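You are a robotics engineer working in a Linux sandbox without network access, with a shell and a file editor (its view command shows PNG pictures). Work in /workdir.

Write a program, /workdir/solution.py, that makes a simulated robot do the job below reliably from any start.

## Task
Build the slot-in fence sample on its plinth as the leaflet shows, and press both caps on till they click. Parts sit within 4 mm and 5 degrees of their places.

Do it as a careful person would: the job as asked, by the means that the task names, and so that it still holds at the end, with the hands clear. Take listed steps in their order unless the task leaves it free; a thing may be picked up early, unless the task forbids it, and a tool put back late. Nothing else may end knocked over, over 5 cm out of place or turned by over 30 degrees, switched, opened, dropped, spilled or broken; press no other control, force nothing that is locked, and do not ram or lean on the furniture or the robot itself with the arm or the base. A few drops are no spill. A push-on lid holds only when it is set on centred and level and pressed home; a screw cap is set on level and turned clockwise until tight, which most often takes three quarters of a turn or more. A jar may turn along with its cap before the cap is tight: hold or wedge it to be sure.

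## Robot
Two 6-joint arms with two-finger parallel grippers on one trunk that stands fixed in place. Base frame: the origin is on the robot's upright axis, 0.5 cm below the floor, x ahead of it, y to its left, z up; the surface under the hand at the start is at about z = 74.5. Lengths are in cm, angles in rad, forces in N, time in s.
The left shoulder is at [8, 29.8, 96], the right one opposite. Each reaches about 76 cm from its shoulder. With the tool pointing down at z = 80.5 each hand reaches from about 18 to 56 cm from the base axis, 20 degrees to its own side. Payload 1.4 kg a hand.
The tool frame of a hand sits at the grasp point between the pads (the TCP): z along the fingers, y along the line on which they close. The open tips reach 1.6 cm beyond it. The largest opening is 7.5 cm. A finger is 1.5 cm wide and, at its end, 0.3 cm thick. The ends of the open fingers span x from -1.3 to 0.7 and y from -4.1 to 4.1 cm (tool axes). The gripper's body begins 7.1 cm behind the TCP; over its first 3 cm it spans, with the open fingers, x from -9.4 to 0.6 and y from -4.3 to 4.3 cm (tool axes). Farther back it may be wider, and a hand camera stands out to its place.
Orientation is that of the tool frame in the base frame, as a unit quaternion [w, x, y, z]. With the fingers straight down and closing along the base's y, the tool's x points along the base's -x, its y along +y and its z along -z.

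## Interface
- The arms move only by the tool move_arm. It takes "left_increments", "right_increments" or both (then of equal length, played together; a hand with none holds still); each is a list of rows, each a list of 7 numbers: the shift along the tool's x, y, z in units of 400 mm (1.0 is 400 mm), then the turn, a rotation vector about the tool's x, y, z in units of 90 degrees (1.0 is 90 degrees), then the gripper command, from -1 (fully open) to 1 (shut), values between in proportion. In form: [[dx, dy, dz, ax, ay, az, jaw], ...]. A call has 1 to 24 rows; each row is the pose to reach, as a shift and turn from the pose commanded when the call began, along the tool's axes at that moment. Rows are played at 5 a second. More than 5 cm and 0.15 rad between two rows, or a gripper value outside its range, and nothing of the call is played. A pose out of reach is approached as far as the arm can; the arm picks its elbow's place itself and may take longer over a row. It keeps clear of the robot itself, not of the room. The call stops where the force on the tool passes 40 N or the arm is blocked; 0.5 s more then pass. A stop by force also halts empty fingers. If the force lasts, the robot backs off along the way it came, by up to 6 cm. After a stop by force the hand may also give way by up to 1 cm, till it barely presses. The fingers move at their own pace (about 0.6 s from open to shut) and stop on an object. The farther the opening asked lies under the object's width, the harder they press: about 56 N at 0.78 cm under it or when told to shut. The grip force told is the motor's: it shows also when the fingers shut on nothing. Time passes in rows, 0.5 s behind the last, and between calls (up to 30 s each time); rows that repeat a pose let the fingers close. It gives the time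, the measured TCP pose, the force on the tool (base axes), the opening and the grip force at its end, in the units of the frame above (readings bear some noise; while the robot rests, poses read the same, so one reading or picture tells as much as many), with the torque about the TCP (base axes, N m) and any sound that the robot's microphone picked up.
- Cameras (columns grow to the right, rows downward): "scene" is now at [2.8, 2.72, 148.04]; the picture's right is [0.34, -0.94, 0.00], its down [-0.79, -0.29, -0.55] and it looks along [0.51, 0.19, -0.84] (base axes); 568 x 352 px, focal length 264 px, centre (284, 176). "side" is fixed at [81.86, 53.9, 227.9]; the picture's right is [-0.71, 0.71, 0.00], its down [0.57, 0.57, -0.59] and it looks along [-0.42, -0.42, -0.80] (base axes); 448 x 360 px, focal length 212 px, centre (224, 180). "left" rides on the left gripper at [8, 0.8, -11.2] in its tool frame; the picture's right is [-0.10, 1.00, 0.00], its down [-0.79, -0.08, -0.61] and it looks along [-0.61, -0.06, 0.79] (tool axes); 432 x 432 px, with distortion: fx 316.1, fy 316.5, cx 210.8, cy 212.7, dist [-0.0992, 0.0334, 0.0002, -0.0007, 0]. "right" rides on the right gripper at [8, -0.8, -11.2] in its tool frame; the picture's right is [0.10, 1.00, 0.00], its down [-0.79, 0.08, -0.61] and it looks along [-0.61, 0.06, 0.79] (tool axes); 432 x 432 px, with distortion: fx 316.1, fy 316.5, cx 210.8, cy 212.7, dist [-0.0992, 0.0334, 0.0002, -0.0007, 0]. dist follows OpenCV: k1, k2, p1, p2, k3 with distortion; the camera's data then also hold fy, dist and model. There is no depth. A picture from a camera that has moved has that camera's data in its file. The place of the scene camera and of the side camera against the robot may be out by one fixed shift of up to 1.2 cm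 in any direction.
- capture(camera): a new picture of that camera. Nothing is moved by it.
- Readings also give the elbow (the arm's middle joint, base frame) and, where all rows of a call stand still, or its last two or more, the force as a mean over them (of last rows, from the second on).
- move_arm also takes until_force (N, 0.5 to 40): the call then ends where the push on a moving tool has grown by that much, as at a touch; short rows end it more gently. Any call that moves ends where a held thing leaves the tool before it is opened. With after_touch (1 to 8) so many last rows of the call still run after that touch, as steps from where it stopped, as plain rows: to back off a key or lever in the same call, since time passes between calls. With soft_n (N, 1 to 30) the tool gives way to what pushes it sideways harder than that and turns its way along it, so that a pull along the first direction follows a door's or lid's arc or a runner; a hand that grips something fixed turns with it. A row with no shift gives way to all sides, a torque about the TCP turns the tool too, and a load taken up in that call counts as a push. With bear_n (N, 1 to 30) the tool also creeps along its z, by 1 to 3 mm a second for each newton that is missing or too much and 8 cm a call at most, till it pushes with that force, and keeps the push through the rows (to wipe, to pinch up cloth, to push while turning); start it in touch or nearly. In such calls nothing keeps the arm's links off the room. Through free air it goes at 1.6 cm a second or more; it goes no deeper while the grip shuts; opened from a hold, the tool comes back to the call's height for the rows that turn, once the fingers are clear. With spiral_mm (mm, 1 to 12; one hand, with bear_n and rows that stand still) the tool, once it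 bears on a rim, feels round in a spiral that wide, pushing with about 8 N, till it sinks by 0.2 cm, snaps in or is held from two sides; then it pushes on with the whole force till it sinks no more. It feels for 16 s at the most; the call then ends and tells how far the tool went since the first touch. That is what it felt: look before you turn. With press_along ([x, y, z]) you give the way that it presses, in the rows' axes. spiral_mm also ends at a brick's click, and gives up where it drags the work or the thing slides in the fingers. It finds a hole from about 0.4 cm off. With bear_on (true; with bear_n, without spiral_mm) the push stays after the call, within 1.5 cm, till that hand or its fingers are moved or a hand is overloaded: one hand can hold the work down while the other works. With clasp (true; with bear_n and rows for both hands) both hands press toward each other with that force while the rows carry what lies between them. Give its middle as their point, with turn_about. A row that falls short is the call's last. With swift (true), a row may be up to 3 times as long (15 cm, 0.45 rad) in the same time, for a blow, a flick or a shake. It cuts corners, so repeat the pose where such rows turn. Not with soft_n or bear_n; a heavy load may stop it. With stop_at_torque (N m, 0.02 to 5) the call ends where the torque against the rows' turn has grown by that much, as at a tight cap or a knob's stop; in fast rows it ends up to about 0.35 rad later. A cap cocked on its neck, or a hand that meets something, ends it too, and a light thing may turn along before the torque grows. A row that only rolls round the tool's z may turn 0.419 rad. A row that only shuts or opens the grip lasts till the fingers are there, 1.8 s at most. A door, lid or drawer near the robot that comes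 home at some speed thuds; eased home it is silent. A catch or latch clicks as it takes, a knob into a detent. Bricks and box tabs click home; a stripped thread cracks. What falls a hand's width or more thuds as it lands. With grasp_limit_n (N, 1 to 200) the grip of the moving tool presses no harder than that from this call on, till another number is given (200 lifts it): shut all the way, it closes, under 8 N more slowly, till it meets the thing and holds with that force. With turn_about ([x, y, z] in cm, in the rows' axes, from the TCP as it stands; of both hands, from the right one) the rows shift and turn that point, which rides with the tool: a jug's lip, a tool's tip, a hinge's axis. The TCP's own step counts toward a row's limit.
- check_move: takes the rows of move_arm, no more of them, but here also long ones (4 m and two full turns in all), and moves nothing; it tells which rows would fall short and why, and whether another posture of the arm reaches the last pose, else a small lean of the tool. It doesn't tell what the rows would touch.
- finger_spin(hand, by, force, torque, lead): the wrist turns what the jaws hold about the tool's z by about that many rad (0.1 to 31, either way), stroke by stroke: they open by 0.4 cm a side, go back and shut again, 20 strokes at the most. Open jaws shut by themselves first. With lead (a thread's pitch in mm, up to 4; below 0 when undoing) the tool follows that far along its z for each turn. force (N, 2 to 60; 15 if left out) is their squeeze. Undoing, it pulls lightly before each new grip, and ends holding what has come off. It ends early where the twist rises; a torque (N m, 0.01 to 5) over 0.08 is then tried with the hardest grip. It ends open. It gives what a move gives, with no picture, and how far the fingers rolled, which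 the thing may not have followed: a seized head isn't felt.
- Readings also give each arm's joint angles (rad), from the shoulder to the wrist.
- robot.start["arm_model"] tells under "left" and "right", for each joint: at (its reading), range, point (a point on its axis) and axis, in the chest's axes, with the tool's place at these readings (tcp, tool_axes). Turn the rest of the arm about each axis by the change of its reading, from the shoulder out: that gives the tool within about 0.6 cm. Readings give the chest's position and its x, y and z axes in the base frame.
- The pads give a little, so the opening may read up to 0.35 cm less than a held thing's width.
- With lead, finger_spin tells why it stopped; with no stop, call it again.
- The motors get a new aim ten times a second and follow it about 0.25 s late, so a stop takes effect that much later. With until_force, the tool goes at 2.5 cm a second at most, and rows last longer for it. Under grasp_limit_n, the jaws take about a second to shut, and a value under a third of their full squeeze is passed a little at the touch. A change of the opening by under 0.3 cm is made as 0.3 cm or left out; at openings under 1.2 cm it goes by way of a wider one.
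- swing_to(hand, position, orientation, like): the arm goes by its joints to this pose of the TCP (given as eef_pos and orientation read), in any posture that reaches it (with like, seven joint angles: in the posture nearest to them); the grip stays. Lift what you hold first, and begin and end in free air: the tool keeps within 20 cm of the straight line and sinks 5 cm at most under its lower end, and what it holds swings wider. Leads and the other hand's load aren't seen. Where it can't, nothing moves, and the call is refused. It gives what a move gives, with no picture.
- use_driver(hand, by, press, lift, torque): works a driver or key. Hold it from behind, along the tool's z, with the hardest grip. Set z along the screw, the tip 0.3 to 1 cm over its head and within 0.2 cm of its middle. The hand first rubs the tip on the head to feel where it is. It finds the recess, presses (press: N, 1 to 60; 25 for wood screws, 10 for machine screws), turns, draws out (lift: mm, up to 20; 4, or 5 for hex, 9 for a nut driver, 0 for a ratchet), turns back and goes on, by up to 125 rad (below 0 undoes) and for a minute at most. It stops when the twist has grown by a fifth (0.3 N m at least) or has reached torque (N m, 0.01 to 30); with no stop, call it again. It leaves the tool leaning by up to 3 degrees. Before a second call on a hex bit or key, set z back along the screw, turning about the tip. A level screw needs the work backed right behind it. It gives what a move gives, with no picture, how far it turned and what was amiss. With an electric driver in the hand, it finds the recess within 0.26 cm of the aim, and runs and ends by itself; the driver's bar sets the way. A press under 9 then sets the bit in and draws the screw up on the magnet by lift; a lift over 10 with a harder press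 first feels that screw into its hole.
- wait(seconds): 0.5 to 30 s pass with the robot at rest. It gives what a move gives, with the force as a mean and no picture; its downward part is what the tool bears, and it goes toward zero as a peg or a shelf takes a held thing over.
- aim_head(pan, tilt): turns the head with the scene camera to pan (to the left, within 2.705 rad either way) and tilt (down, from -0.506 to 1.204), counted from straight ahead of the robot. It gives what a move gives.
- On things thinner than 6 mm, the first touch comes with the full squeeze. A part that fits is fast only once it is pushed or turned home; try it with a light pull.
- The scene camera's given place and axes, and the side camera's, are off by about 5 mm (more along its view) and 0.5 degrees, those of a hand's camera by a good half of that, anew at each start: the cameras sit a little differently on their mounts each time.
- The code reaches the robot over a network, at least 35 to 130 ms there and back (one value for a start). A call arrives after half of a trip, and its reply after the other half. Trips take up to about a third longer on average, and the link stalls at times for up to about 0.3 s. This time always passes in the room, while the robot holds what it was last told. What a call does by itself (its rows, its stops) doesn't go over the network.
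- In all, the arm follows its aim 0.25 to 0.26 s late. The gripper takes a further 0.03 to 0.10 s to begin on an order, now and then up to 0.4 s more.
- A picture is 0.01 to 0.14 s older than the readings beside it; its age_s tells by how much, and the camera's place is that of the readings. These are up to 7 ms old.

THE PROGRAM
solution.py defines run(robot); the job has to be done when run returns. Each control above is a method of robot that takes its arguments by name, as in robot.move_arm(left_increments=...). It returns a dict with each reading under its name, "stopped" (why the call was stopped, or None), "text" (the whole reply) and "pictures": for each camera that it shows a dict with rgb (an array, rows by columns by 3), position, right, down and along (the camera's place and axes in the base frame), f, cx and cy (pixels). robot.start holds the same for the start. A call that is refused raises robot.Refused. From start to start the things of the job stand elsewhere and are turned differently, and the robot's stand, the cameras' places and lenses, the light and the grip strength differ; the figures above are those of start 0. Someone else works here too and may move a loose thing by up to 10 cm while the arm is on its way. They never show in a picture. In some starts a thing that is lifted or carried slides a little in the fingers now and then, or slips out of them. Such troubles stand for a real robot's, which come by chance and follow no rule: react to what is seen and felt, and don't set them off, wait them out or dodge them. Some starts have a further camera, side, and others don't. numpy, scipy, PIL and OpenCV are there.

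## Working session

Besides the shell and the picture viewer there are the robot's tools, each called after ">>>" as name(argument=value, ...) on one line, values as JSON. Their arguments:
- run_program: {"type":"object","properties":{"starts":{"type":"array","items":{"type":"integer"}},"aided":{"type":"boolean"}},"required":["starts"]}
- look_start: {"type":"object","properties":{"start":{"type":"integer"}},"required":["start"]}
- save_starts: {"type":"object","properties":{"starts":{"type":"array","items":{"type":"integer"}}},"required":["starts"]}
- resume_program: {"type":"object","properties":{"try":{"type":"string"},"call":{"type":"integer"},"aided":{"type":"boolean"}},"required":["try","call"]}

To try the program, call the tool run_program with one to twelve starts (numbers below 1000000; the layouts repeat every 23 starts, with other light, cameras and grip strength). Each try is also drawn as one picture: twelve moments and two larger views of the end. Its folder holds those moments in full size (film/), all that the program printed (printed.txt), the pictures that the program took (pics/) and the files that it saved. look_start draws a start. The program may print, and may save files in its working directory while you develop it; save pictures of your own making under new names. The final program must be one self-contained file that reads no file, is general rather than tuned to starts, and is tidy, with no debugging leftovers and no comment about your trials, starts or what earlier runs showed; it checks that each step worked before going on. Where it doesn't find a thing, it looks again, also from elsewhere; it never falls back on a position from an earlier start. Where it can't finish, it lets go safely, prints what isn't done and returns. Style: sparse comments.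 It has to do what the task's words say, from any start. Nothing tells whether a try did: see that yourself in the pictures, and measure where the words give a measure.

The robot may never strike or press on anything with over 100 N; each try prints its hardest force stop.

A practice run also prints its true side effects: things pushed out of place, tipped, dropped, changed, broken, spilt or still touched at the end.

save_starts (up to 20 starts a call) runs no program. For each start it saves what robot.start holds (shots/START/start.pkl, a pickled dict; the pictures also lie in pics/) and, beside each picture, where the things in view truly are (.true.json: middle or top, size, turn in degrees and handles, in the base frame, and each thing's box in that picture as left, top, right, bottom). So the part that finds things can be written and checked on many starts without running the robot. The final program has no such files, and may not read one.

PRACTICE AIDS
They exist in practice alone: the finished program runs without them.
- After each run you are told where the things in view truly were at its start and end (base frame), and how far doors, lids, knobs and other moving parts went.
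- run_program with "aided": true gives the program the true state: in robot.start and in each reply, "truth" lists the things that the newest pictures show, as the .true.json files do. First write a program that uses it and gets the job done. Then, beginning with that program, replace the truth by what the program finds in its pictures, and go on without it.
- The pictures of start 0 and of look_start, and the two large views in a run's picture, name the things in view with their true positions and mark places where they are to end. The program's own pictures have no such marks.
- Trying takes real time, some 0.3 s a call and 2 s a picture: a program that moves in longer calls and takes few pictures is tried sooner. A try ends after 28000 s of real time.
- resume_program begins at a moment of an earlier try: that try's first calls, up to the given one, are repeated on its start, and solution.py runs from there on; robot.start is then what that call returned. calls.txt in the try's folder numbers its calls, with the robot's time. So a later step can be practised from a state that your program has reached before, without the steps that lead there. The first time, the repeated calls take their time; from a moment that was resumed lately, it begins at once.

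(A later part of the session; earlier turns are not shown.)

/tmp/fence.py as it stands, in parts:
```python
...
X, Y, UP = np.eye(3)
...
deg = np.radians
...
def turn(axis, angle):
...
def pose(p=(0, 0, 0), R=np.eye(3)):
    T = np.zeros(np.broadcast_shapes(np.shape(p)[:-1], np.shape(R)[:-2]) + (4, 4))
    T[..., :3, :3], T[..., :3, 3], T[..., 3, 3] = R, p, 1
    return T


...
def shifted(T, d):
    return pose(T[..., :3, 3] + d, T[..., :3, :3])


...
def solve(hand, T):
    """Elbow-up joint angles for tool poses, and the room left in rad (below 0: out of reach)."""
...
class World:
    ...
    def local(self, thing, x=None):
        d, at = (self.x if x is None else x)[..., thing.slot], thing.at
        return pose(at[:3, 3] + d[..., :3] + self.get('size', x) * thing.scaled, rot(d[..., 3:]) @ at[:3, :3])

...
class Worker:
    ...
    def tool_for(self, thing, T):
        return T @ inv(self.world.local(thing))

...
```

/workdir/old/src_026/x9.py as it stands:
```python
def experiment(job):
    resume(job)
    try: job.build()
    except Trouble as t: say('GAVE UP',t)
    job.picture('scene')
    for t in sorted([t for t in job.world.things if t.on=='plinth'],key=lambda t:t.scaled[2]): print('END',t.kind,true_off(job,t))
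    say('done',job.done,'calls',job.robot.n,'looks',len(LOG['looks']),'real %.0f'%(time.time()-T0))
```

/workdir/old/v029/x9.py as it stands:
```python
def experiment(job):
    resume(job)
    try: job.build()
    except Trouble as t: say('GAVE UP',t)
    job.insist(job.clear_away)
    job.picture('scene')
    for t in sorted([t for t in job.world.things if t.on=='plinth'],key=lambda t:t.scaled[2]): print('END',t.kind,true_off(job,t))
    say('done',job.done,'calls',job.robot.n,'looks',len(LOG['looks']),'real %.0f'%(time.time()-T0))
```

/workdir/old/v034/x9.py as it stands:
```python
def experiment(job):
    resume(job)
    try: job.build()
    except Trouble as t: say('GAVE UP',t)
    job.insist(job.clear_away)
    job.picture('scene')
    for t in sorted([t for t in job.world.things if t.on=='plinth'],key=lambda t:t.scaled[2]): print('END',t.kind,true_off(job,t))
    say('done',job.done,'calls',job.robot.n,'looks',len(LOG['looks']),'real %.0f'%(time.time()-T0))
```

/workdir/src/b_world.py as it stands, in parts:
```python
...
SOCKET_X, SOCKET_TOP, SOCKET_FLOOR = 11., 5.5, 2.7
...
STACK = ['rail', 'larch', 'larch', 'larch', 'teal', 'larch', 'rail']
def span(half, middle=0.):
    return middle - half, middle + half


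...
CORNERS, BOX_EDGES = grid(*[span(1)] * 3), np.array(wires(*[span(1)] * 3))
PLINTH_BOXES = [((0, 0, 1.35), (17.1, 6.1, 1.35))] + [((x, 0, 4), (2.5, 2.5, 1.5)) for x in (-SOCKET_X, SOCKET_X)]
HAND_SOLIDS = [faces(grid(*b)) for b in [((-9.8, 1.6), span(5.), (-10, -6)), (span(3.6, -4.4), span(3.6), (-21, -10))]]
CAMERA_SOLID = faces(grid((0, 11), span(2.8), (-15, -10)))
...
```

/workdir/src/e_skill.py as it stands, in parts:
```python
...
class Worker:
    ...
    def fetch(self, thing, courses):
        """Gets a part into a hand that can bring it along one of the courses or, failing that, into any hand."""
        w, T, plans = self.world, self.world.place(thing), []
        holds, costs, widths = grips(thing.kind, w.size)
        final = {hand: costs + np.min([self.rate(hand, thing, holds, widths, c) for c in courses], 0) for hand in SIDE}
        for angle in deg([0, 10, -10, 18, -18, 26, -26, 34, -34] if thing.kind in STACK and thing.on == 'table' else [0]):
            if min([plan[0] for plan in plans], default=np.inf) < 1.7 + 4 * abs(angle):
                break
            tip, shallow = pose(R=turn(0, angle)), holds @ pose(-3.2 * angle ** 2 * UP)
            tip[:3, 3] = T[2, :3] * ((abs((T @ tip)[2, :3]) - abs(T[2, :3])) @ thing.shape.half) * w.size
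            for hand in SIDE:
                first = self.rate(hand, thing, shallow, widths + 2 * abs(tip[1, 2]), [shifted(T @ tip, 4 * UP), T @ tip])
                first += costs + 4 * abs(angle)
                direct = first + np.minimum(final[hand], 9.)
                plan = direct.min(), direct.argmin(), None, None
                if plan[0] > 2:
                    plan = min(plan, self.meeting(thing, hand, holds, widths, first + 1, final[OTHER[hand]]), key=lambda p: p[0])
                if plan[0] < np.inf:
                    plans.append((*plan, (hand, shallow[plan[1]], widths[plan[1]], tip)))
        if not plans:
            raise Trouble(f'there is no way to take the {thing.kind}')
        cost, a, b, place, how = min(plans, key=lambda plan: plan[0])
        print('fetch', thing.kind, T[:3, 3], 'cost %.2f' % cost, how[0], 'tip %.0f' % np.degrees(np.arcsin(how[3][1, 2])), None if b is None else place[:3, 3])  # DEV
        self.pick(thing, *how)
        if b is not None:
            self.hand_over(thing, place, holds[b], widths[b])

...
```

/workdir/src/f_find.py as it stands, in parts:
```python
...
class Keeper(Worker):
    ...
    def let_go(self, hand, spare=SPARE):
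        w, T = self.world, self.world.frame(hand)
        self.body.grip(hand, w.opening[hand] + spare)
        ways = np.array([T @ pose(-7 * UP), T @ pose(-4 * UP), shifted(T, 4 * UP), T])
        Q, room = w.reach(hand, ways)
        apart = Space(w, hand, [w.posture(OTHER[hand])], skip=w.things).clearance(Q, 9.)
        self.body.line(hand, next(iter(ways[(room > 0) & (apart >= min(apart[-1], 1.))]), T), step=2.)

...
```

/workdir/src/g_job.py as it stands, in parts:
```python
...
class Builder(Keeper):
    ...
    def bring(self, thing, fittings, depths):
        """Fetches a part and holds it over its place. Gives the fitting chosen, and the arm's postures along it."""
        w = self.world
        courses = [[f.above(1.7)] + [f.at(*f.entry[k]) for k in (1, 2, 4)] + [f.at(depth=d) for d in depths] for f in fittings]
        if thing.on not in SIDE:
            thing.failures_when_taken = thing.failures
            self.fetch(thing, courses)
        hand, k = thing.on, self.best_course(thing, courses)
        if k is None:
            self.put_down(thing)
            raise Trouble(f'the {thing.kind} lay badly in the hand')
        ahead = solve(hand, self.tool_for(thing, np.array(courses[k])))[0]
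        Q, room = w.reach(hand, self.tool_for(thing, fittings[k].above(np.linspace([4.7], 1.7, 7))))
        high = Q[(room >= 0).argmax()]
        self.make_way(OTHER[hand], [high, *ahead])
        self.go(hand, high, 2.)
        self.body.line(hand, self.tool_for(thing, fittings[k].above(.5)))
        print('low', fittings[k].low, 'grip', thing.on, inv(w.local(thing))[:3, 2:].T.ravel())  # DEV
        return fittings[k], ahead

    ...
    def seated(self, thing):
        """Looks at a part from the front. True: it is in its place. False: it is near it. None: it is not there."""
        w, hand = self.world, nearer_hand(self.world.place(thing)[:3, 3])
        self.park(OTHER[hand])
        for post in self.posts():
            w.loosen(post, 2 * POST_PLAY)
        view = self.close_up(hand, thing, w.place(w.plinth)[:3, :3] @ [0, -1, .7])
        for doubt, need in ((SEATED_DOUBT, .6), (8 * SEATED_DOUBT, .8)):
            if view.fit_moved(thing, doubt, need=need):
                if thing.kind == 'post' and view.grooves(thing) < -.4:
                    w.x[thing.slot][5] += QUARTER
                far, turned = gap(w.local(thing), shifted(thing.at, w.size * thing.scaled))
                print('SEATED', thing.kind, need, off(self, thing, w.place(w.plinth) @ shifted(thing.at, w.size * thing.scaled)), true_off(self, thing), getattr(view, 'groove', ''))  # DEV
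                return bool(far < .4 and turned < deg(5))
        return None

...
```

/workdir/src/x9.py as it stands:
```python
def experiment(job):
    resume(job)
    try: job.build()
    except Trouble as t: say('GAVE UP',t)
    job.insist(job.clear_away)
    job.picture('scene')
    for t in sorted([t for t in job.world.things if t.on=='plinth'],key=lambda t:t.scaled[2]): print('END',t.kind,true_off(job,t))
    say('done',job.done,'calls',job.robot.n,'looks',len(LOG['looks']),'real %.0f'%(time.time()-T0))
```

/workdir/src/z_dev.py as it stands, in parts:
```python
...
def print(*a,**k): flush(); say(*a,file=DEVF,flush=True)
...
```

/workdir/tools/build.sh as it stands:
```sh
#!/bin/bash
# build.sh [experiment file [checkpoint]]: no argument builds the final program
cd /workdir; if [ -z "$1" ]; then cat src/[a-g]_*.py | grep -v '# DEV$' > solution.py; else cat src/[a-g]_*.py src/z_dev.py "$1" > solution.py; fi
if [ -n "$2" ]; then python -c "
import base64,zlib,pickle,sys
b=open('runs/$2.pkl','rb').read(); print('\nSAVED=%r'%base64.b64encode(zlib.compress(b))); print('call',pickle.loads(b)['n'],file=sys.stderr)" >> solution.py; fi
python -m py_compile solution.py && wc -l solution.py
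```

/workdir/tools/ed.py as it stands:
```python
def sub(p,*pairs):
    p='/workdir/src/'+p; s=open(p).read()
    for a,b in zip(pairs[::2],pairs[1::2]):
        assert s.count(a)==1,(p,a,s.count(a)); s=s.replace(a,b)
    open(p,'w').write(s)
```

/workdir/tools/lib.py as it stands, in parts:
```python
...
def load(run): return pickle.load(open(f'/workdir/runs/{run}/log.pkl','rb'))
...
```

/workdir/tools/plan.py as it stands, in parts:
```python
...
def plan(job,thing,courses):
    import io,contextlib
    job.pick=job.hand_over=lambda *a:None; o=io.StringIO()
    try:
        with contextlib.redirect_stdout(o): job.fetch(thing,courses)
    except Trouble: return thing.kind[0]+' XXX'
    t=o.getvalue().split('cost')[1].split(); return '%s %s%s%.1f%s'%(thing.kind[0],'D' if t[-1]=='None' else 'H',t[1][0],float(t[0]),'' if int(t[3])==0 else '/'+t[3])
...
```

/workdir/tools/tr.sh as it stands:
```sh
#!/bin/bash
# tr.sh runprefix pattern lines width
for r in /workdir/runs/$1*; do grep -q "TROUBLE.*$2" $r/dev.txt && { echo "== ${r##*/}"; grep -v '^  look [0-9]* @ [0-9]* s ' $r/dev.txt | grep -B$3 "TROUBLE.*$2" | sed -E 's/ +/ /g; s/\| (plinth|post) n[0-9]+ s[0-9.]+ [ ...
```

```bash
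cd /workdir/tools && export OMP_NUM_THREADS=1 && python - <<'E'
from ed import sub
sub('f_find.py',"shifted(T, 4 * UP), T])\n","shifted(T, 4 * (UP - T[2, 1] * T[:3, 1])), T])\n")
sub('g_job.py',"""        ahead = solve(hand, self.tool_for(thing, np.array(courses[k])))[0]
""","""        tools = self.tool_for(thing, np.array(courses[k]))
        ahead = solve(hand, np.r_[tools, tools[-1:] @ pose(-5 * UP)])[0]
""",
"""                return bool(far < .4 and turned < deg(5))
""","""                mistaken = w.local(thing)[2, 3] < w.size * thing.scaled[2] - 1  # That is the part beneath.
                return None if mistaken else bool(far < .4 and turned < deg(5))
""")
E
cat ins.py; for s in 22 24 25 26 35; do grep -B3 -m1 'no way to take' ../runs/035_start$s/dev.txt | cut -c1-160; done
```

```text
from lib import *
# replay inspect: ins.py run:look:kind:failures ...
ims=[]
for a in sys.argv[1:]:
    run,k,kind,f=a.split(':'); k=int(k); L=load(run)['looks']; job,w=job_of(L[k]); h=L[k]['cam']
    S=[i for i in range(k) if L[i]['cam']=='scene']; job.scene=View(w,'scene',decode(L[S[-1]]['pic']))
    j=[i for i in S[:-1] if all(t.on in ('table','plinth') for t in world_of(L[i]).things)][-1]; j0,w0=job_of(L[j]); job.backdrop=Search(View(w0,'scene',decode(L[j]['pic'])),before=j0.built())
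    job.picture=lambda cam:View(w,cam,decode(L[k]['pic'])); q1=dict(w.q); job.face=lambda *a,**k:w.q.update(q1); job.seek=lambda v:None
    E=job.picture(h).eye(); t=min(job.loose(kind),key=lambda t:norm(np.cross(unit(w.place(t)[:3,3]-E[:3,3]),unit(E[:3,:3]@[0,-.35,1])))); t.failures=int(f)
    sys.modules['fence'].near_truth=lambda job,t:[(x['centre'],x['tilt']) for x in L[k]['truth'] if KIND.get(x['name'])==kind and norm(w.place(t)[:3,3]-x['centre'])<6]
    w.q.update(world_of(L[S[-1]]).q); print(a)
    try: job.inspect(t)
    except Trouble as e: print('  ',e); continue
    def stop(*a): raise KeyError
    job.pick=stop; n=len([x for x in w.things if x.on=='plinth'])
    try: {'post':job.set_post,'cap':job.press_cap}.get(kind,job.slide_in)(t,PLACES[n][1])
    except Trouble as e:
        print('  ',e); T=w.place(t); holds,costs,widths=grips(kind,w.size)
        for hand in SIDE:
            tools=np.array([shifted(T,4*UP),T])[:,None]@holds; Q,room=w.reach(hand,np.r_[tools,tools[-1:]@pose(-5*UP)]); ok=room.min(0)>.03
            r=job.rate(hand,t,holds,widths,[shifted(T,4*UP),T]); print(hand,'reach',ok.sum(),'down',(ok&(tools[1][:,2,2]<-.5)).sum(),'free',np.isfinite(r).sum(),[holds[a][:3,2].round(1).tolist() for a in np.argsort(r)[:np.isfinite(r).sum()][:4]])
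    except KeyError: pass
    v=job.picture(h); im=canvas(v,1); u=v.marks(t,v.seen_as(t),[])[2]
    for q in u: cv2.circle(im,tuple(np.round(q).astype(int)),0,(0,255,0),2)
    ims.append(cv2.getRectSubPix(im,(260,260),tuple(u.mean(0))))
sheet(ims,6)
inspect cap [55.53 15.83 77.94] [-0.    0.01  1.  ] true [56.0, 14.4, 78.1] y-100.0 t0 
  look 60 @ 220 l | plinth n318 s3.7 0.96 z7 | post n28 s0.6 1.00 z2 + n32 s0.5 0.88 z2 + n55 s0.6 0.91 z1 | cap n119 s1.3 0.67 z2
inspect cap [55.52 15.78 77.86] [-0.  0.  1.] true [56.0, 14.4, 78.1] y-100.0 t0 
TROUBLE there is no way to take the cap
  look 71 @ 274 l | plinth n197 s2.1 0.98 z1 | post n42 s1.2 1.00 z0 + n10 s0.4 1.00 z0 | cap n44 s0.7 0.52 z1
  fallen cap 2 0.46 [54.05 20.61 75.14] [ 0.25  0.3  -0.92]
inspect cap [54.28 21.13 76.41] [-0.05  0.07  1.  ] true [54.8, 20.7, 77.0] y-163.0 t0 
TROUBLE there is no way to take the cap
  look 59 @ 218 l | plinth n184 s2.1 1.00 z3 | post n28 s0.6 1.00 z0 + n34 s0.5 0.94 z1 | cap n73 s0.9 0.90 z3
  fallen cap 2 0.64 [58.52 24.37 75.56] [-0.11 -0.09 -0.99]
inspect cap [57.96 24.51 76.98] [0.02 0.   1.  ] true [57.5, 25.0, 77.0] y-151.0 t0 
TROUBLE there is no way to take the cap
  look 48 @ 189 r | cap n108 s32.7 0.78 z0 | cap n71 s33.1 0.65 z1 | cap n70 s32.8 0.57 z1 | cap n67 s30.5 0.83 z1 | cap n66 s30.2 0.88 z0
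  fallen cap 2 0.86 [ 67.67 -11.43  74.42] [ 0.08 -0.44 -0.89]
inspect cap [ 67.48 -11.49  74.44] [ 0.    0.39 -0.92] true [67.1, -12.0, 74.6] y-101.0 t157 
TROUBLE there is no way to take the cap
  look 39 @ 158 l | plinth n221 s4.6 0.84 z3 | post n27 s0.7 0.96 z2 + n14 s0.5 0.93 z0 | post n66 s0.5 0.98 z1 + n17 s0.2 1.00 z0 | cap! n44 s3.6 0.37 z0
  fallen cap 2 0.57 [48.76 13.41 74.62] [-0.23  0.27  0.94]
inspect cap [48.88 13.27 74.45] [-0.31  0.19  0.93] true [48.5, 13.5, 74.3] y10.0 t157 
TROUBLE there is no way to take the cap
```

```bash
cd /workdir/tools && export OMP_NUM_THREADS=1 && python ins.py 035_start22:60:cap:0 035_start24:71:cap:1 035_start25:59:cap:1 035_start26:48:cap:1 035_start35:39:cap:1 2>&1 | cut -c1-200; grep -A30 -m1 'no way to take' ../runs/035_start35/dev.txt | grep -E '^inspect|TROUBLE' | cut -c1-140
```

```text
035_start22:60:cap:0
  fallen cap 2 0.71 [55.727 16.036 76.678] [-0.12  -0.003 -0.993]
inspect cap [55.431 15.671 77.021] [-0.006 -0.002 -1.   ] [([56.0, 14.4, 78.1], 0)] 
   there is no way to take the cap
left reach 37 down 34 free 0 []
right reach 19 down 0 free 0 []
035_start24:71:cap:1
  fallen cap 2 0.59 [54.611 21.291 76.636] [-0.067  0.215 -0.974]
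inspect cap [54.495 21.468 77.237] [0.004 0.023 1.   ] [([54.8, 20.7, 77.0], 0)] 
   there is no way to take the cap
left reach 66 down 48 free 0 []
right reach 12 down 0 free 0 []
035_start25:59:cap:1
  fallen cap 2 0.63 [58.498 24.375 75.653] [-0.134 -0.124 -0.983]
inspect cap [58.569 24.599 75.513] [ 0.172 -0.057 -0.983] [([57.5, 25.0, 77.0], 0)] 
   there is no way to take the cap
left reach 49 down 33 free 0 []
right reach 0 down 0 free 0 []
035_start26:48:cap:1
  fallen cap 2 0.87 [ 67.572 -11.407  74.523] [ 0.432  0.081 -0.898]
inspect cap [ 67.474 -11.493  74.441] [ 0.     0.393 -0.92 ] [([67.1, -12.0, 74.6], 157)] 
   there is no way to take the cap
left reach 0 down 0 free 0 []
right reach 20 down 8 free 0 []
035_start35:39:cap:1
  fallen cap 2 0.54 [48.677 13.364 74.642] [ 0.203 -0.261  0.944]
inspect cap [48.749 13.261 74.455] [ 0.305 -0.188  0.934] [([48.5, 13.5, 74.3], 157), ([43.2, 11.7, 74.3], 0)] 
   there is no way to take the cap
left reach 68 down 56 free 0 []
right reach 38 down 20 free 0 []
TROUBLE there is no way to take the cap
inspect cap [48.27 13.8  73.92] [ 0.    0.39 -0.92] true [48.5, 13.5, 74.3] y10.0 t157 
TROUBLE there is no way to take the cap
inspect cap [42.8  11.94 74.01] [-0. -0.  1.] true [43.2, 11.7, 74.3] y-56.0 t0 
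TROUBLE -
inspect cap [45.25 17.95 74.06] [-0.  0.  1.] true [45.5, 17.6, 74.3] y-157.0 t0 
```

View /workdir/v/a.png

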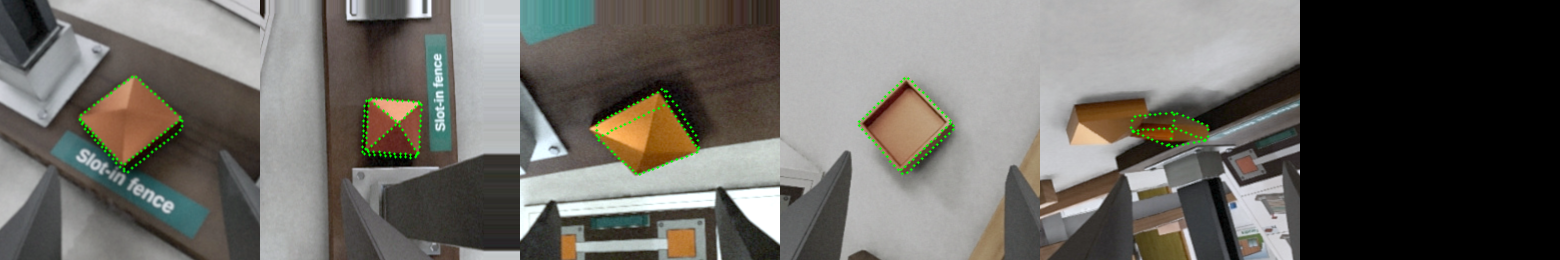

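```bash
cd /workdir/runs && for b in $(ls | cut -c1-3 | sort -u | tail -16); do n=$(ls -d ${b}_* | wc -l); echo -n "$b n=$n: "; for r in ${b}_*; do grep -hoE '^T[0-9]+: (stopped.*held thing|a part has slipped)' $r/printed.txt | cut -d: -f1 | tr '\n' ',' | sed "s/.\+/${r##*start}[&] /"; done; echo; done
```

```text
021 n=1: 
022 n=4: 
023 n=12: 
024 n=7: 
025 n=6: 
026 n=12: 
027 n=10: 
028 n=1: 
029 n=12: 47[T2,T7,] 48[T7,T9,] 
030 n=2: 
031 n=8: 
032 n=8: 
033 n=8: 
034 n=10: 10[T5,] 18[T8,T8,] 19[T3,T5,] 
035 n=8: 
036 n=12: 100[T6,] 102[T6,] 109[T6,T8,] 
```

```bash
cd /workdir/tools && export OMP_NUM_THREADS=1 && python - <<'E'
from ed import sub
sub('b_world.py',"""PLINTH_BOXES = [((0, 0, 1.35), (17.1, 6.1, 1.35))] + [((x, 0, 4), (2.5, 2.5, 1.5)) for x in (-SOCKET_X, SOCKET_X)]
""","""PLINTH_BOXES = [((0, 0, 1.13), (17.1, 6.1, 1.13))] + [((x, 0, top / 2), (half, half, top / 2)) for x in span(SOCKET_X)
                                                      for half, top in ((4.05, SOCKET_FLOOR), (2.5, SOCKET_TOP))]
""")
sub('e_skill.py',"""        for angle in deg([0, 10, -10, 18, -18, 26, -26, 34, -34] if thing.kind in STACK and thing.on == 'table' else [0]):
            if min([plan[0] for plan in plans], default=np.inf) < 1.7 + 4 * abs(angle):
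                break
            tip, shallow = pose(R=turn(0, angle)), holds @ pose(-3.2 * angle ** 2 * UP)
""","""        angles = deg([0, 10, -10, 18, -18, 26, -26, 34, -34] if thing.kind in STACK and thing.on == 'table' else [0])
        for angle, short, risk in [*zip(angles, 3.2 * angles ** 2, 4 * abs(angles)), (0., .45, 3.)]:
            if min([plan[0] for plan in plans], default=np.inf) < 1.7 + risk:
                break
            tip, shallow = pose(R=turn(0, angle)), holds @ pose(-short * UP)
""","first += costs + 4 * abs(angle)","first += costs + risk")
E
python ins.py 035_start22:60:cap:0 035_start24:71:cap:1 035_start25:59:cap:1 035_start26:48:cap:1 035_start35:39:cap:1 2>&1 | cut -c1-200 | grep -v fallen
```

```text
035_start22:60:cap:0
inspect cap [55.431 15.671 77.021] [-0.006 -0.002 -1.   ] [([56.0, 14.4, 78.1], 0)] 
fetch cap [55.44  15.67  77.023] cost 9.57 left tip -0 None
035_start24:71:cap:1
inspect cap [54.495 21.468 77.237] [0.004 0.023 1.   ] [([54.8, 20.7, 77.0], 0)] 
   there is no way to take the cap
left reach 66 down 48 free 0 []
right reach 12 down 0 free 0 []
035_start25:59:cap:1
inspect cap [58.569 24.599 75.513] [ 0.172 -0.057 -0.983] [([57.5, 25.0, 77.0], 0)] 
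   there is no way to take the cap
left reach 49 down 33 free 0 []
right reach 0 down 0 free 0 []
035_start26:48:cap:1
inspect cap [ 67.474 -11.493  74.441] [ 0.     0.393 -0.92 ] [([67.1, -12.0, 74.6], 157)] 
   there is no way to take the cap
left reach 0 down 0 free 0 []
right reach 20 down 8 free 0 []
035_start35:39:cap:1
inspect cap [48.749 13.261 74.455] [ 0.305 -0.188  0.934] [([48.5, 13.5, 74.3], 157), ([43.2, 11.7, 74.3], 0)] 
fetch cap [48.739 13.281 74.453] cost 4.52 left tip -0 None
```

```bash
cd /workdir && export OMP_NUM_THREADS=1 && tools/build.sh src/x9.py
```

```text
1988 solution.py
```

>>> run_program(starts=[112,113,114,115,116,117,118,119,120,121,122,104], aided=true)

```text
start 112: the program ran to its end; ended at 1114 s after 498 calls; force stops 0; side effects: none; picture: runs/037_start112/film.png
truly, at the start (base frame, cm): fence plinth middle [53.2, 24.0, 76.1], turned -81.0 degrees; grooved post middle [57.3, 47.8, 84.6], turned -83.0 degrees; grooved post middle [70.9, 3.1, 84.6], turned -79.0 degrees; fence rail middle [27.2, 48.2, 74.3], turned -87.0 degrees; larch slat middle [38.1, -6.7, 74.9], turned -96.0 degrees; larch slat middle [32.5, 50.1, 74.9], turned -78.0 degrees; larch slat middle [63.0, -8.5, 74.9], turned -89.0 degrees; teal slat middle [44.7, 56.4, 74.9], turned -79.0 degrees; larch slat middle [49.0, 56.6, 74.9], turned -76.0 degrees; fence rail middle [52.9, -7.1, 74.3], turned -74.0 degrees; pyramid cap middle [34.3, 26.0, 74.5], turned -82.0 degrees; pyramid cap middle [36.9, 16.9, 74.5], turned -73.0 degrees
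truly, at the end (base frame, cm): fence plinth middle [53.2, 24.0, 76.1], turned -81.0 degrees; grooved post middle [51.4, 34.8, 87.3], turned -81.0 degrees; grooved post middle [55.0, 13.3, 87.3], turned -80.0 degrees; fence rail middle [53.1, 24.1, 96.5], turned -81.0 degrees; larch slat middle [53.2, 24.0, 82.3], turned -81.0 degrees; larch slat middle [53.2, 24.0, 85.3], turned 99.0 degrees; larch slat middle [53.2, 24.0, 88.2], turned -81.0 degrees; teal slat middle [53.1, 24.1, 91.2], turned 99.0 degrees; larch slat middle [53.1, 24.1, 94.1], turned 99.0 degrees; fence rail middle [53.2, 23.9, 79.9], turned -81.0 degrees; pyramid cap middle [51.4, 34.7, 98.8], turned 10.0 degrees; pyramid cap middle [55.0, 13.3, 98.8], turned 11.0 degrees
done 11 calls 498 looks 122 real 1435

start 113: the program ran to its end; ended at 1294 s after 560 calls; force stops 0; side effects: none; picture: runs/037_start113/film.png
truly, at the start (base frame, cm): fence plinth middle [53.1, 16.0, 75.6], turned -89.0 degrees; grooved post middle [64.2, 42.7, 83.7], turned -60.0 degrees; grooved post middle [72.5, -11.7, 83.7], turned -70.0 degrees; fence rail middle [45.3, 48.7, 73.9], turned -91.0 degrees; larch slat middle [35.8, -11.6, 74.5], turned -94.0 degrees; larch slat middle [36.2, 44.8, 74.5], turned -116.0 degrees; larch slat middle [60.9, -16.4, 74.5], turned -48.0 degrees; teal slat middle [53.0, 45.8, 74.5], turned -84.0 degrees; larch slat middle [57.9, 47.0, 74.5], turned -86.0 degrees; fence rail middle [48.1, -21.1, 73.9], turned -91.0 degrees; pyramid cap middle [37.9, 18.9, 74.1], turned -89.0 degrees; pyramid cap middle [42.1, 6.0, 74.1], turned -112.0 degrees; fence sample leaflet middle [72.9, 15.9, 86.1], turned -88.0 degrees
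truly, at the end (base frame, cm): fence plinth middle [44.0, 22.3, 75.6], turned -78.0 degrees; grooved post middle [41.8, 32.4, 86.2], turned -78.0 degrees; grooved post middle [46.2, 12.3, 86.2], turned -78.0 degrees; fence rail middle [44.0, 22.2, 95.0], turned 102.0 degrees; larch slat middle [44.0, 22.2, 81.5], turned -78.0 degrees; larch slat middle [44.0, 22.3, 84.3], turned -78.0 degrees; larch slat middle [44.0, 22.2, 87.1], turned 102.0 degrees; teal slat middle [44.0, 22.4, 89.9], turned 102.0 degrees; larch slat middle [44.0, 22.4, 92.7], turned 102.0 degrees; fence rail middle [44.0, 22.2, 79.3], turned -78.0 degrees; pyramid cap middle [41.8, 32.4, 97.2], turned -78.0 degrees; pyramid cap middle [46.2, 12.3, 97.2], turned -78.0 degrees
T2: rail stuck in grooves
T2: rail is not made out over its place
done 11 calls 560 looks 132 real 1652

start 114: the program ran to its end; ended at 1160 s after 539 calls; force stops 0; side effects: none; picture: runs/037_start114/film.png
truly, at the start (base frame, cm): fence plinth middle [57.2, 12.8, 77.3], turned -83.0 degrees; grooved post middle [72.0, 40.4, 86.2], turned -64.0 degrees; grooved post middle [64.2, -20.1, 86.2], turned -59.0 degrees; fence rail middle [54.2, 43.6, 75.4], turned -81.0 degrees; larch slat middle [44.8, -25.2, 76.0], turned -97.0 degrees; larch slat middle [33.3, 39.2, 76.0], turned -79.0 degrees; larch slat middle [54.0, -21.9, 76.0], turned -105.0 degrees; teal slat middle [64.3, 44.1, 76.0], turned -86.0 degrees; larch slat middle [59.7, 42.8, 76.0], turned -90.0 degrees; fence rail middle [38.3, -15.5, 75.4], turned -94.0 degrees; pyramid cap middle [43.1, 15.9, 75.6], turned -89.0 degrees; pyramid cap middle [41.1, 7.7, 75.6], turned -54.0 degrees
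truly, at the end (base frame, cm): fence plinth middle [57.1, 12.8, 77.3], turned -83.0 degrees; grooved post middle [55.7, 24.1, 89.0], turned -83.0 degrees; grooved post middle [58.6, 1.4, 89.0], turned -83.0 degrees; fence rail middle [57.1, 12.8, 98.7], turned 97.0 degrees; larch slat middle [57.2, 12.7, 86.9], turned -83.0 degrees; larch slat middle [57.1, 12.7, 83.8], turned 97.0 degrees; larch slat middle [57.1, 12.8, 90.0], turned -83.0 degrees; teal slat middle [57.1, 12.8, 93.1], turned 97.0 degrees; larch slat middle [57.1, 12.8, 96.2], turned 97.0 degrees; fence rail middle [57.1, 12.6, 81.3], turned -82.0 degrees; pyramid cap middle [55.7, 24.1, 101.1], turned 8.0 degrees; pyramid cap middle [58.6, 1.4, 101.1], turned 8.0 degrees
T2: left arm fell short
T2: rail lay badly in hand
done 11 calls 536 looks 129 real 1506

start 115: the program ran to its end; ended at 1066 s after 489 calls; force stops 0; side effects: none; picture: runs/037_start115/film.png
truly, at the start (base frame, cm): fence plinth middle [53.3, 24.2, 77.2], turned -76.0 degrees; grooved post middle [53.1, 55.9, 85.7], turned -74.0 degrees; grooved post middle [61.6, -1.1, 85.7], turned -93.0 degrees; fence rail middle [35.7, 51.8, 75.4], turned -75.0 degrees; larch slat middle [38.4, -7.5, 76.0], turned -94.0 degrees; larch slat middle [21.1, 42.3, 76.0], turned -49.0 degrees; larch slat middle [57.0, -5.5, 76.0], turned -76.0 degrees; teal slat middle [41.3, 51.5, 76.0], turned -85.0 degrees; larch slat middle [45.7, 58.6, 76.0], turned -79.0 degrees; fence rail middle [51.9, -10.5, 75.4], turned -83.0 degrees; pyramid cap middle [36.6, 24.5, 75.6], turned -101.0 degrees; pyramid cap middle [41.7, 14.3, 75.6], turned -83.0 degrees
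truly, at the end (base frame, cm): fence plinth middle [53.3, 24.2, 77.2], turned -76.0 degrees; grooved post middle [50.7, 34.7, 88.4], turned -77.0 degrees; grooved post middle [55.9, 13.6, 88.4], turned -77.0 degrees; fence rail middle [53.3, 24.2, 97.6], turned 104.0 degrees; larch slat middle [53.3, 24.1, 83.4], turned -76.0 degrees; larch slat middle [53.3, 24.2, 86.3], turned -76.0 degrees; larch slat middle [53.3, 24.2, 89.3], turned -76.0 degrees; teal slat middle [53.3, 24.2, 92.2], turned -76.0 degrees; larch slat middle [53.3, 24.2, 95.2], turned 104.0 degrees; fence rail middle [53.3, 24.1, 81.0], turned -76.0 degrees; pyramid cap middle [50.7, 34.7, 99.9], turned 13.0 degrees; pyramid cap middle [55.9, 13.6, 99.9], turned -77.0 degrees
done 11 calls 489 looks 121 real 1360

start 116: the program ran to its end; ended at 1127 s after 494 calls; force stops 0; side effects: none; picture: runs/037_start116/film.png
truly, at the start (base frame, cm): fence plinth middle [55.8, 17.4, 76.3], turned -68.0 degrees; grooved post middle [68.7, 45.1, 84.7], turned -69.0 degrees; grooved post middle [63.3, -4.2, 84.7], turned -60.0 degrees; fence rail middle [41.0, 45.5, 74.5], turned -81.0 degrees; larch slat middle [38.3, -5.9, 75.1], turned -109.0 degrees; larch slat middle [34.3, 43.2, 75.1], turned -84.0 degrees; larch slat middle [56.8, -15.1, 75.1], turned -78.0 degrees; teal slat middle [47.1, 50.4, 75.1], turned -93.0 degrees; larch slat middle [56.4, 46.6, 75.1], turned -91.0 degrees; fence rail middle [51.6, -16.2, 74.5], turned -87.0 degrees; pyramid cap middle [37.5, 16.3, 74.7], turned -83.0 degrees; pyramid cap middle [40.8, 8.0, 74.7], turned -98.0 degrees; fence sample leaflet middle [78.3, 16.5, 87.1], turned -82.0 degrees
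truly, at the end (base frame, cm): fence plinth middle [55.8, 17.4, 76.3], turned -68.0 degrees; grooved post middle [51.7, 27.3, 87.3], turned -68.0 degrees; grooved post middle [59.8, 7.5, 87.3], turned -68.0 degrees; fence rail middle [55.8, 17.4, 96.4], turned 112.0 degrees; larch slat middle [55.8, 17.3, 82.4], turned -68.0 degrees; larch slat middle [55.8, 17.3, 85.3], turned 112.0 degrees; larch slat middle [55.8, 17.4, 88.2], turned -68.0 degrees; teal slat middle [55.8, 17.3, 91.1], turned 112.0 degrees; larch slat middle [55.8, 17.4, 94.0], turned 112.0 degrees; fence rail middle [55.8, 17.3, 80.0], turned -68.0 degrees; pyramid cap middle [51.7, 27.3, 98.6], turned -158.0 degrees; pyramid cap middle [59.8, 7.5, 98.6], turned -157.0 degrees
T0: post has caught on something
done 11 calls 494 looks 121 real 1421

start 117: the program ran to its end; ended at 1123 s after 516 calls; force stops 0; side effects: none; picture: runs/037_start117/film.png
truly, at the start (base frame, cm): fence plinth middle [54.1, 25.4, 76.3], turned -78.0 degrees; grooved post middle [56.6, 54.6, 84.8], turned -96.0 degrees; grooved post middle [74.5, 4.8, 84.8], turned -57.0 degrees; fence rail middle [28.1, 37.1, 74.5], turned -70.0 degrees; larch slat middle [49.2, -1.4, 75.1], turned -72.0 degrees; larch slat middle [35.0, 53.6, 75.1], turned -74.0 degrees; larch slat middle [58.4, -7.8, 75.1], turned -71.0 degrees; teal slat middle [44.3, 55.6, 75.1], turned -76.0 degrees; larch slat middle [48.3, 57.7, 75.1], turned -71.0 degrees; fence rail middle [38.1, -4.7, 74.5], turned -91.0 degrees; pyramid cap middle [41.6, 32.3, 74.7], turned -92.0 degrees; pyramid cap middle [37.1, 21.4, 74.7], turned -75.0 degrees
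truly, at the end (base frame, cm): fence plinth middle [54.1, 25.4, 76.3], turned -78.0 degrees; grooved post middle [51.7, 36.0, 87.4], turned -77.0 degrees; grooved post middle [56.4, 14.9, 87.4], turned -78.0 degrees; fence rail middle [54.1, 25.5, 96.6], turned -77.0 degrees; larch slat middle [54.1, 25.4, 82.5], turned -77.0 degrees; larch slat middle [54.1, 25.4, 88.4], turned -77.0 degrees; larch slat middle [54.1, 25.4, 85.4], turned -77.0 degrees; teal slat middle [54.1, 25.5, 91.3], turned 103.0 degrees; larch slat middle [54.1, 25.5, 94.3], turned 103.0 degrees; fence rail middle [54.1, 25.3, 80.1], turned -77.0 degrees; pyramid cap middle [51.7, 36.0, 98.9], turned -78.0 degrees; pyramid cap middle [56.4, 14.9, 98.9], turned -78.0 degrees
T0: post did not go in
done 11 calls 516 looks 127 real 1447

start 118: the program ran to its end; ended at 1151 s after 523 calls; force stops 0; side effects: none; picture: runs/037_start118/film.png
truly, at the start (base frame, cm): fence plinth middle [56.4, 16.2, 76.5], turned -78.0 degrees; grooved post middle [62.2, 40.4, 85.5], turned -122.0 degrees; grooved post middle [62.3, -7.2, 85.5], turned -80.0 degrees; fence rail middle [45.0, 47.5, 74.5], turned -86.0 degrees; larch slat middle [40.6, -7.4, 75.2], turned -52.0 degrees; larch slat middle [27.4, 31.5, 75.2], turned -120.0 degrees; larch slat middle [57.5, -15.5, 75.2], turned -85.0 degrees; teal slat middle [50.3, 48.8, 75.2], turned -80.0 degrees; larch slat middle [55.9, 47.4, 75.2], turned -84.0 degrees; fence rail middle [50.8, -18.2, 74.5], turned -84.0 degrees; pyramid cap middle [42.5, 22.7, 74.7], turned -100.0 degrees; pyramid cap middle [43.7, 7.6, 74.7], turned -74.0 degrees
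truly, at the end (base frame, cm): fence plinth middle [56.4, 16.2, 76.5], turned -78.0 degrees; grooved post middle [53.8, 27.5, 88.4], turned -77.0 degrees; grooved post middle [58.9, 4.9, 88.4], turned -77.0 degrees; fence rail middle [56.4, 16.2, 98.2], turned 102.0 degrees; larch slat middle [56.4, 16.1, 83.0], turned -78.0 degrees; larch slat middle [56.4, 16.1, 86.2], turned -78.0 degrees; larch slat middle [56.4, 16.2, 89.4], turned 102.0 degrees; teal slat middle [56.4, 16.2, 92.5], turned 102.0 degrees; larch slat middle [56.4, 16.2, 95.7], turned 102.0 degrees; fence rail middle [56.3, 16.3, 80.5], turned 103.0 degrees; pyramid cap middle [53.8, 27.5, 100.6], turned -77.0 degrees; pyramid cap middle [58.9, 4.9, 100.6], turned -77.0 degrees
T2: stopped in row 4 (right hand): held thing left tool; commanded pose is
T10: stopped in row 4 (left hand): held thing left tool; commanded pose is 
done 11 calls 523 looks 131 real 1474

start 119: the program ran to its end; ended at 1118 s after 522 calls; force stops 0; side effects: none; picture: runs/037_start119/film.png
truly, at the start (base frame, cm): fence plinth middle [53.9, 22.6, 76.1], turned -76.0 degrees; grooved post middle [57.9, 46.8, 84.6], turned -98.0 degrees; grooved post middle [67.1, -6.0, 84.6], turned -68.0 degrees; fence rail middle [40.7, 53.8, 74.3], turned -76.0 degrees; larch slat middle [38.4, -1.7, 74.9], turned -113.0 degrees; larch slat middle [26.2, 43.5, 74.9], turned -115.0 degrees; larch slat middle [59.7, -11.3, 74.9], turned -82.0 degrees; teal slat middle [45.9, 54.5, 74.9], turned -85.0 degrees; larch slat middle [51.1, 53.2, 74.9], turned -79.0 degrees; fence rail middle [52.5, -8.1, 74.3], turned -74.0 degrees; pyramid cap middle [39.9, 33.1, 74.5], turned -102.0 degrees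; pyramid cap middle [43.0, 15.1, 74.5], turned -43.0 degrees
truly, at the end (base frame, cm): fence plinth middle [53.9, 22.6, 76.1], turned -76.0 degrees; grooved post middle [51.4, 33.1, 87.2], turned -77.0 degrees; grooved post middle [56.5, 12.1, 87.2], turned -76.0 degrees; fence rail middle [53.9, 22.7, 96.4], turned 103.0 degrees; larch slat middle [53.9, 22.5, 82.2], turned -76.0 degrees; larch slat middle [53.9, 22.6, 85.2], turned -76.0 degrees; larch slat middle [53.9, 22.6, 88.1], turned -76.0 degrees; teal slat middle [53.9, 22.6, 91.1], turned 104.0 degrees; larch slat middle [53.9, 22.7, 94.0], turned 104.0 degrees; fence rail middle [53.9, 22.5, 79.9], turned -76.0 degrees; pyramid cap middle [51.4, 33.1, 98.6], turned -167.0 degrees; pyramid cap middle [56.5, 12.1, 98.6], turned 14.0 degrees
T10: cap did not go in
done 11 calls 522 looks 127 real 1450

start 120: the program ran to its end; ended at 1247 s after 553 calls; force stops 0; side effects: none; picture: runs/037_start120/film.png
truly, at the start (base frame, cm): fence plinth middle [56.5, 16.0, 77.5], turned -93.0 degrees; grooved post middle [61.6, 46.2, 86.2], turned -97.0 degrees; grooved post middle [63.1, -7.2, 86.2], turned -51.0 degrees; fence rail middle [44.2, 48.2, 75.7], turned -96.0 degrees; larch slat middle [44.8, -5.8, 76.3], turned -83.0 degrees; larch slat middle [31.5, 33.6, 76.3], turned -74.0 degrees; larch slat middle [56.9, -17.5, 76.3], turned -83.0 degrees; teal slat middle [49.8, 51.7, 76.3], turned -82.0 degrees; larch slat middle [55.1, 50.6, 76.3], turned -81.0 degrees; fence rail middle [50.4, -16.6, 75.7], turned -80.0 degrees; pyramid cap middle [41.5, 26.0, 75.9], turned -64.0 degrees; pyramid cap middle [40.1, 17.0, 75.9], turned -105.0 degrees
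truly, at the end (base frame, cm): fence plinth middle [56.5, 16.0, 77.5], turned -93.0 degrees; grooved post middle [57.1, 27.1, 88.9], turned -93.0 degrees; grooved post middle [55.9, 4.9, 88.9], turned -93.0 degrees; fence rail middle [56.5, 15.9, 81.4], turned 87.0 degrees; larch slat middle [56.5, 15.9, 83.8], turned -93.0 degrees; larch slat middle [56.5, 15.9, 86.9], turned -93.0 degrees; larch slat middle [56.5, 16.0, 89.9], turned -93.0 degrees; teal slat middle [56.5, 16.0, 92.9], turned 87.0 degrees; larch slat middle [56.5, 16.0, 95.9], turned 87.0 degrees; fence rail middle [56.5, 16.0, 98.4], turned 87.0 degrees; pyramid cap middle [57.1, 27.1, 100.7], turned -2.0 degrees; pyramid cap middle [55.9, 4.9, 100.7], turned -92.0 degrees
T2: rail is not where it was
T2: stopped in row 4 (left hand): held thing left tool; commanded pose is 
T2: grip missed rail
done 11 calls 553 looks 136 real 1545

start 121: the program ran to its end; ended at 1124 s after 495 calls; force stops 0; side effects: none; picture: runs/037_start121/film.png
truly, at the start (base frame, cm): fence plinth middle [59.6, 3.9, 77.0], turned -97.0 degrees; grooved post middle [69.4, 34.1, 86.3], turned -124.0 degrees; grooved post middle [57.7, -25.9, 86.3], turned -94.0 degrees; fence rail middle [51.4, 34.7, 75.0], turned -97.0 degrees; larch slat middle [45.0, -16.0, 75.6], turned -96.0 degrees; larch slat middle [34.7, 29.5, 75.6], turned -96.0 degrees; larch slat middle [50.9, -29.4, 75.6], turned -98.0 degrees; teal slat middle [58.2, 35.5, 75.6], turned -97.0 degrees; larch slat middle [62.3, 35.7, 75.6], turned -95.0 degrees; fence rail middle [36.4, -23.6, 75.0], turned -93.0 degrees; pyramid cap middle [45.2, 8.4, 75.2], turned -78.0 degrees; pyramid cap middle [39.9, 0.0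, 75.2], turned -103.0 degrees
truly, at the end (base frame, cm): fence plinth middle [59.6, 3.9, 77.0], turned -97.0 degrees; grooved post middle [60.9, 15.8, 89.2], turned -96.0 degrees; grooved post middle [58.2, -7.9, 89.2], turned -96.0 degrees; fence rail middle [59.5, 3.8, 99.3], turned 84.0 degrees; larch slat middle [59.5, 3.9, 87.0], turned -96.0 degrees; larch slat middle [59.5, 3.8, 83.7], turned -96.0 degrees; larch slat middle [59.5, 3.8, 90.2], turned -96.0 degrees; teal slat middle [59.5, 3.8, 93.4], turned -96.0 degrees; larch slat middle [59.5, 3.8, 96.7], turned 84.0 degrees; fence rail middle [59.5, 3.9, 81.1], turned -96.0 degrees; pyramid cap middle [60.9, 15.8, 101.8], turned -96.0 degrees; pyramid cap middle [58.2, -7.9, 101.8], turned -96.0 degrees
done 11 calls 495 looks 122 real 1447

start 122: the program ran to its end; ended at 1280 s after 567 calls; force stops 0; side effects: none; picture: runs/037_start122/film.png
truly, at the start (base frame, cm): fence plinth middle [56.9, 14.3, 75.9], turned -74.0 degrees; grooved post middle [61.8, 42.2, 84.1], turned -93.0 degrees; grooved post middle [66.9, -15.3, 84.1], turned -93.0 degrees; fence rail middle [43.6, 49.6, 74.2], turned -77.0 degrees; larch slat middle [35.4, -7.6, 74.7], turned -84.0 degrees; larch slat middle [33.6, 32.8, 74.7], turned -111.0 degrees; larch slat middle [43.1, -5.4, 74.7], turned -102.0 degrees; teal slat middle [51.6, 47.4, 74.7], turned -80.0 degrees; larch slat middle [56.4, 45.6, 74.7], turned -81.0 degrees; fence rail middle [53.3, -19.0, 74.2], turned -81.0 degrees; pyramid cap middle [38.2, 14.2, 74.4], turned -104.0 degrees; pyramid cap middle [44.5, 8.1, 74.4], turned -79.0 degrees
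truly, at the end (base frame, cm): fence plinth middle [56.9, 14.2, 75.9], turned -74.0 degrees; grooved post middle [54.1, 24.3, 86.6], turned -75.0 degrees; grooved post middle [59.8, 4.3, 86.6], turned -74.0 degrees; fence rail middle [56.9, 14.3, 95.4], turned -74.0 degrees; larch slat middle [57.0, 14.2, 81.8], turned -74.0 degrees; larch slat middle [56.9, 14.2, 87.5], turned 106.0 degrees; larch slat middle [56.9, 14.2, 84.7], turned -74.0 degrees; teal slat middle [56.9, 14.2, 90.3], turned 106.0 degrees; larch slat middle [56.9, 14.3, 93.2], turned 106.0 degrees; fence rail middle [56.9, 14.3, 79.6], turned -74.0 degrees; pyramid cap middle [59.8, 4.3, 97.6], turned -164.0 degrees; pyramid cap middle [54.1, 24.3, 97.6], turned 15.0 degrees
T0: post has caught on something
T2: rail is not where it was
T2: rail lay badly in hand
T3: stopped in row 4 (left hand): held thing left tool; commanded pose is 
done 11 calls 567 looks 139 real 1583

start 104: the program ran to its end; ended at 1112 s after 502 calls; force stops 0; side effects: none; picture: runs/037_start104/film.png
truly, at the start (base frame, cm): fence plinth middle [56.0, 20.3, 75.9], turned -80.0 degrees; grooved post middle [56.2, 54.8, 84.0], turned -78.0 degrees; grooved post middle [67.0, -2.8, 84.0], turned -46.0 degrees; fence rail middle [38.0, 48.5, 74.2], turned -78.0 degrees; larch slat middle [51.5, -14.8, 74.7], turned -90.0 degrees; larch slat middle [32.5, 37.5, 74.7], turned -97.0 degrees; larch slat middle [60.8, -11.9, 74.7], turned -93.0 degrees; teal slat middle [40.6, 56.0, 74.7], turned -78.0 degrees; larch slat middle [49.2, 47.7, 74.7], turned -80.0 degrees; fence rail middle [38.6, -3.2, 74.2], turned -69.0 degrees; pyramid cap middle [39.4, 21.1, 74.3], turned -75.0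 degrees; pyramid cap middle [43.9, 12.1, 74.3], turned -58.0 degrees; fence sample leaflet middle [72.5, 29.1, 86.1], turned -76.0 degrees
truly, at the end (base frame, cm): fence plinth middle [56.0, 20.3, 75.9], turned -80.0 degrees; grooved post middle [54.3, 30.5, 86.5], turned -80.0 degrees; grooved post middle [57.7, 10.1, 86.5], turned -80.0 degrees; fence rail middle [56.0, 20.3, 95.2], turned 100.0 degrees; larch slat middle [56.0, 20.3, 84.6], turned -80.0 degrees; larch slat middle [56.0, 20.2, 81.7], turned 100.0 degrees; larch slat middle [56.0, 20.3, 87.4], turned 100.0 degrees; teal slat middle [56.0, 20.3, 90.2], turned 100.0 degrees; larch slat middle [56.0, 20.3, 93.0], turned 100.0 degrees; fence rail middle [56.0, 20.2, 79.5], turned -81.0 degrees; pyramid cap middle [54.3, 30.5, 97.4], turned -80.0 degrees; pyramid cap middle [57.7, 10.1, 97.4], turned 10.0 degrees
T10: cap is not where it was
done 11 calls 502 looks 126 real 1430
```

```bash
cd /workdir/tools && export OMP_NUM_THREADS=1 && python - <<'E'
from lib import *
L=load('037_start113'); last=None
for k,l in enumerate(L['looks']):
    for t in l['truth']:
        if t['name']=='fence plinth':
            c=np.r_[t['centre'],t['yaw']]
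            if last is None or abs(c-last).max()>.25: print(k,l['n'],c); last=c
E
./tr.sh 037_start113 'stuck in the gr' 22 170;  ./tr.sh 037_start114 'fell short' 6 330
```

```text
0 5 [ 53.1  16.   75.6 -89. ]
46 209 [ 43.7  25.8  75.6 -78. ]
48 214 [ 44.   22.3  75.6 -78. ]
== 037_start113
 look 38 @ 157 r P P | rail n99 s8.9 0.8 z3 + n12 s4.5 1.0 z1
 look 39 @ 159 r P P | rail n96 s6.2 0.8 z1 + n12 s1.2 0.8 z0
 took rail right off [-0.0 0.0 0.0] opening 1.6 1.5860835896075685
low [1. 1. 0.] grip right [-0.3 0.9 -0. 0.1 -0.8 0. ]
 look 40 @ 169 l P P P + n59 s6.8 0.9 z12
 obs True 0.2 [ 0.4 -5.7 -2.5] [ 0.1 -0.2 -4.0]
 look 41 @ 171 l P P | rail n57 s0.6 0.5 z0 +! n32 s2.5 0.6 z2
 obs True 0.2 [0.1 0.0 0.0] [-0.0 -0.0 -0.0]
 look 42 @ 173 l P | rail n38 s1.2 0.6 z2 + n15 s3.8 0.7 z3
 obs True 0.0 [-2.4 0.1 -0.2] [-0.0 0.1 0.2]
 start [ 0.0 1.6 -6.5] [-0.3 -0.8 -0.3]
 entered 1.8 [ 1.4 1.4 -19.5 ] [-0.5 -0.9 -0.0]
 look 43 @ 177 l P | rail! n31 s3.9 0.3 z19
DEPTH rail 1.8 [ 1.9 1.6 -19.5] [-0.5 -0.8 -0.0] true [53.7, 16.2, 95.9] y-83.0 t2
down 12.5 12.0 [-0.8 -1.0 3.7] [ 0.2 0.3 -0.0]
down 9.0 8.0 [-1.7 -0.6 8.6 ] [0.6 0.8 0.0]
down 7.2 4.5 [-1.8 0.7 21.5] [ 2.1 3.2 -0.3]
down 6.9 2.7 [-3.0 -0.7 33.7] [ 3.3 4.5 -0.4]
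down 6.3 2.4 [-3.3 -0.5 32.6] [ 3.3 3.6 -0.4]
down 6.0 1.8 [-3.5 -1.7 34.9] [ 3.9 4.1 -0.4]
down 5.8 1.5 [-3.5 -1.6 35.8] [ 3.8 4.2 -0.4]
down 5.9 1.3 [-3.2 -1.1 37.8] [ 4.1 4.2 -0.7]
TROUBLE the rail stuck in the grooves
== 037_start114
inspect rail [ 38.6 -14.7 74.9] [0. 0. 1.] true [38.3, -15.5, 75.4] y-94.0 t0 
fetch rail [ 38.6 -14.8 74.9] cost 1.7 left tip -0 [ 44.5 -14.7 87.5]
 look 35 @ 136 l | rail n66 s7.8 0.5 z0 +! n15 s11.2 0.6 z1
 look 36 @ 138 l | rail n79 s12.4 0.9 z1 + n23 s19.0 0.7 z0
 took rail left off [ 0.0 -0.2 -0.4] opening 1.7 1.770819663221613
 ! 141 None {'left hand out of reach, approached as far as the arm can': 'row 1 (row 1: the arm would meet the other arm; short by 0.4 cm and 0.0 rad)'}
TROUBLE the left arm fell short
```

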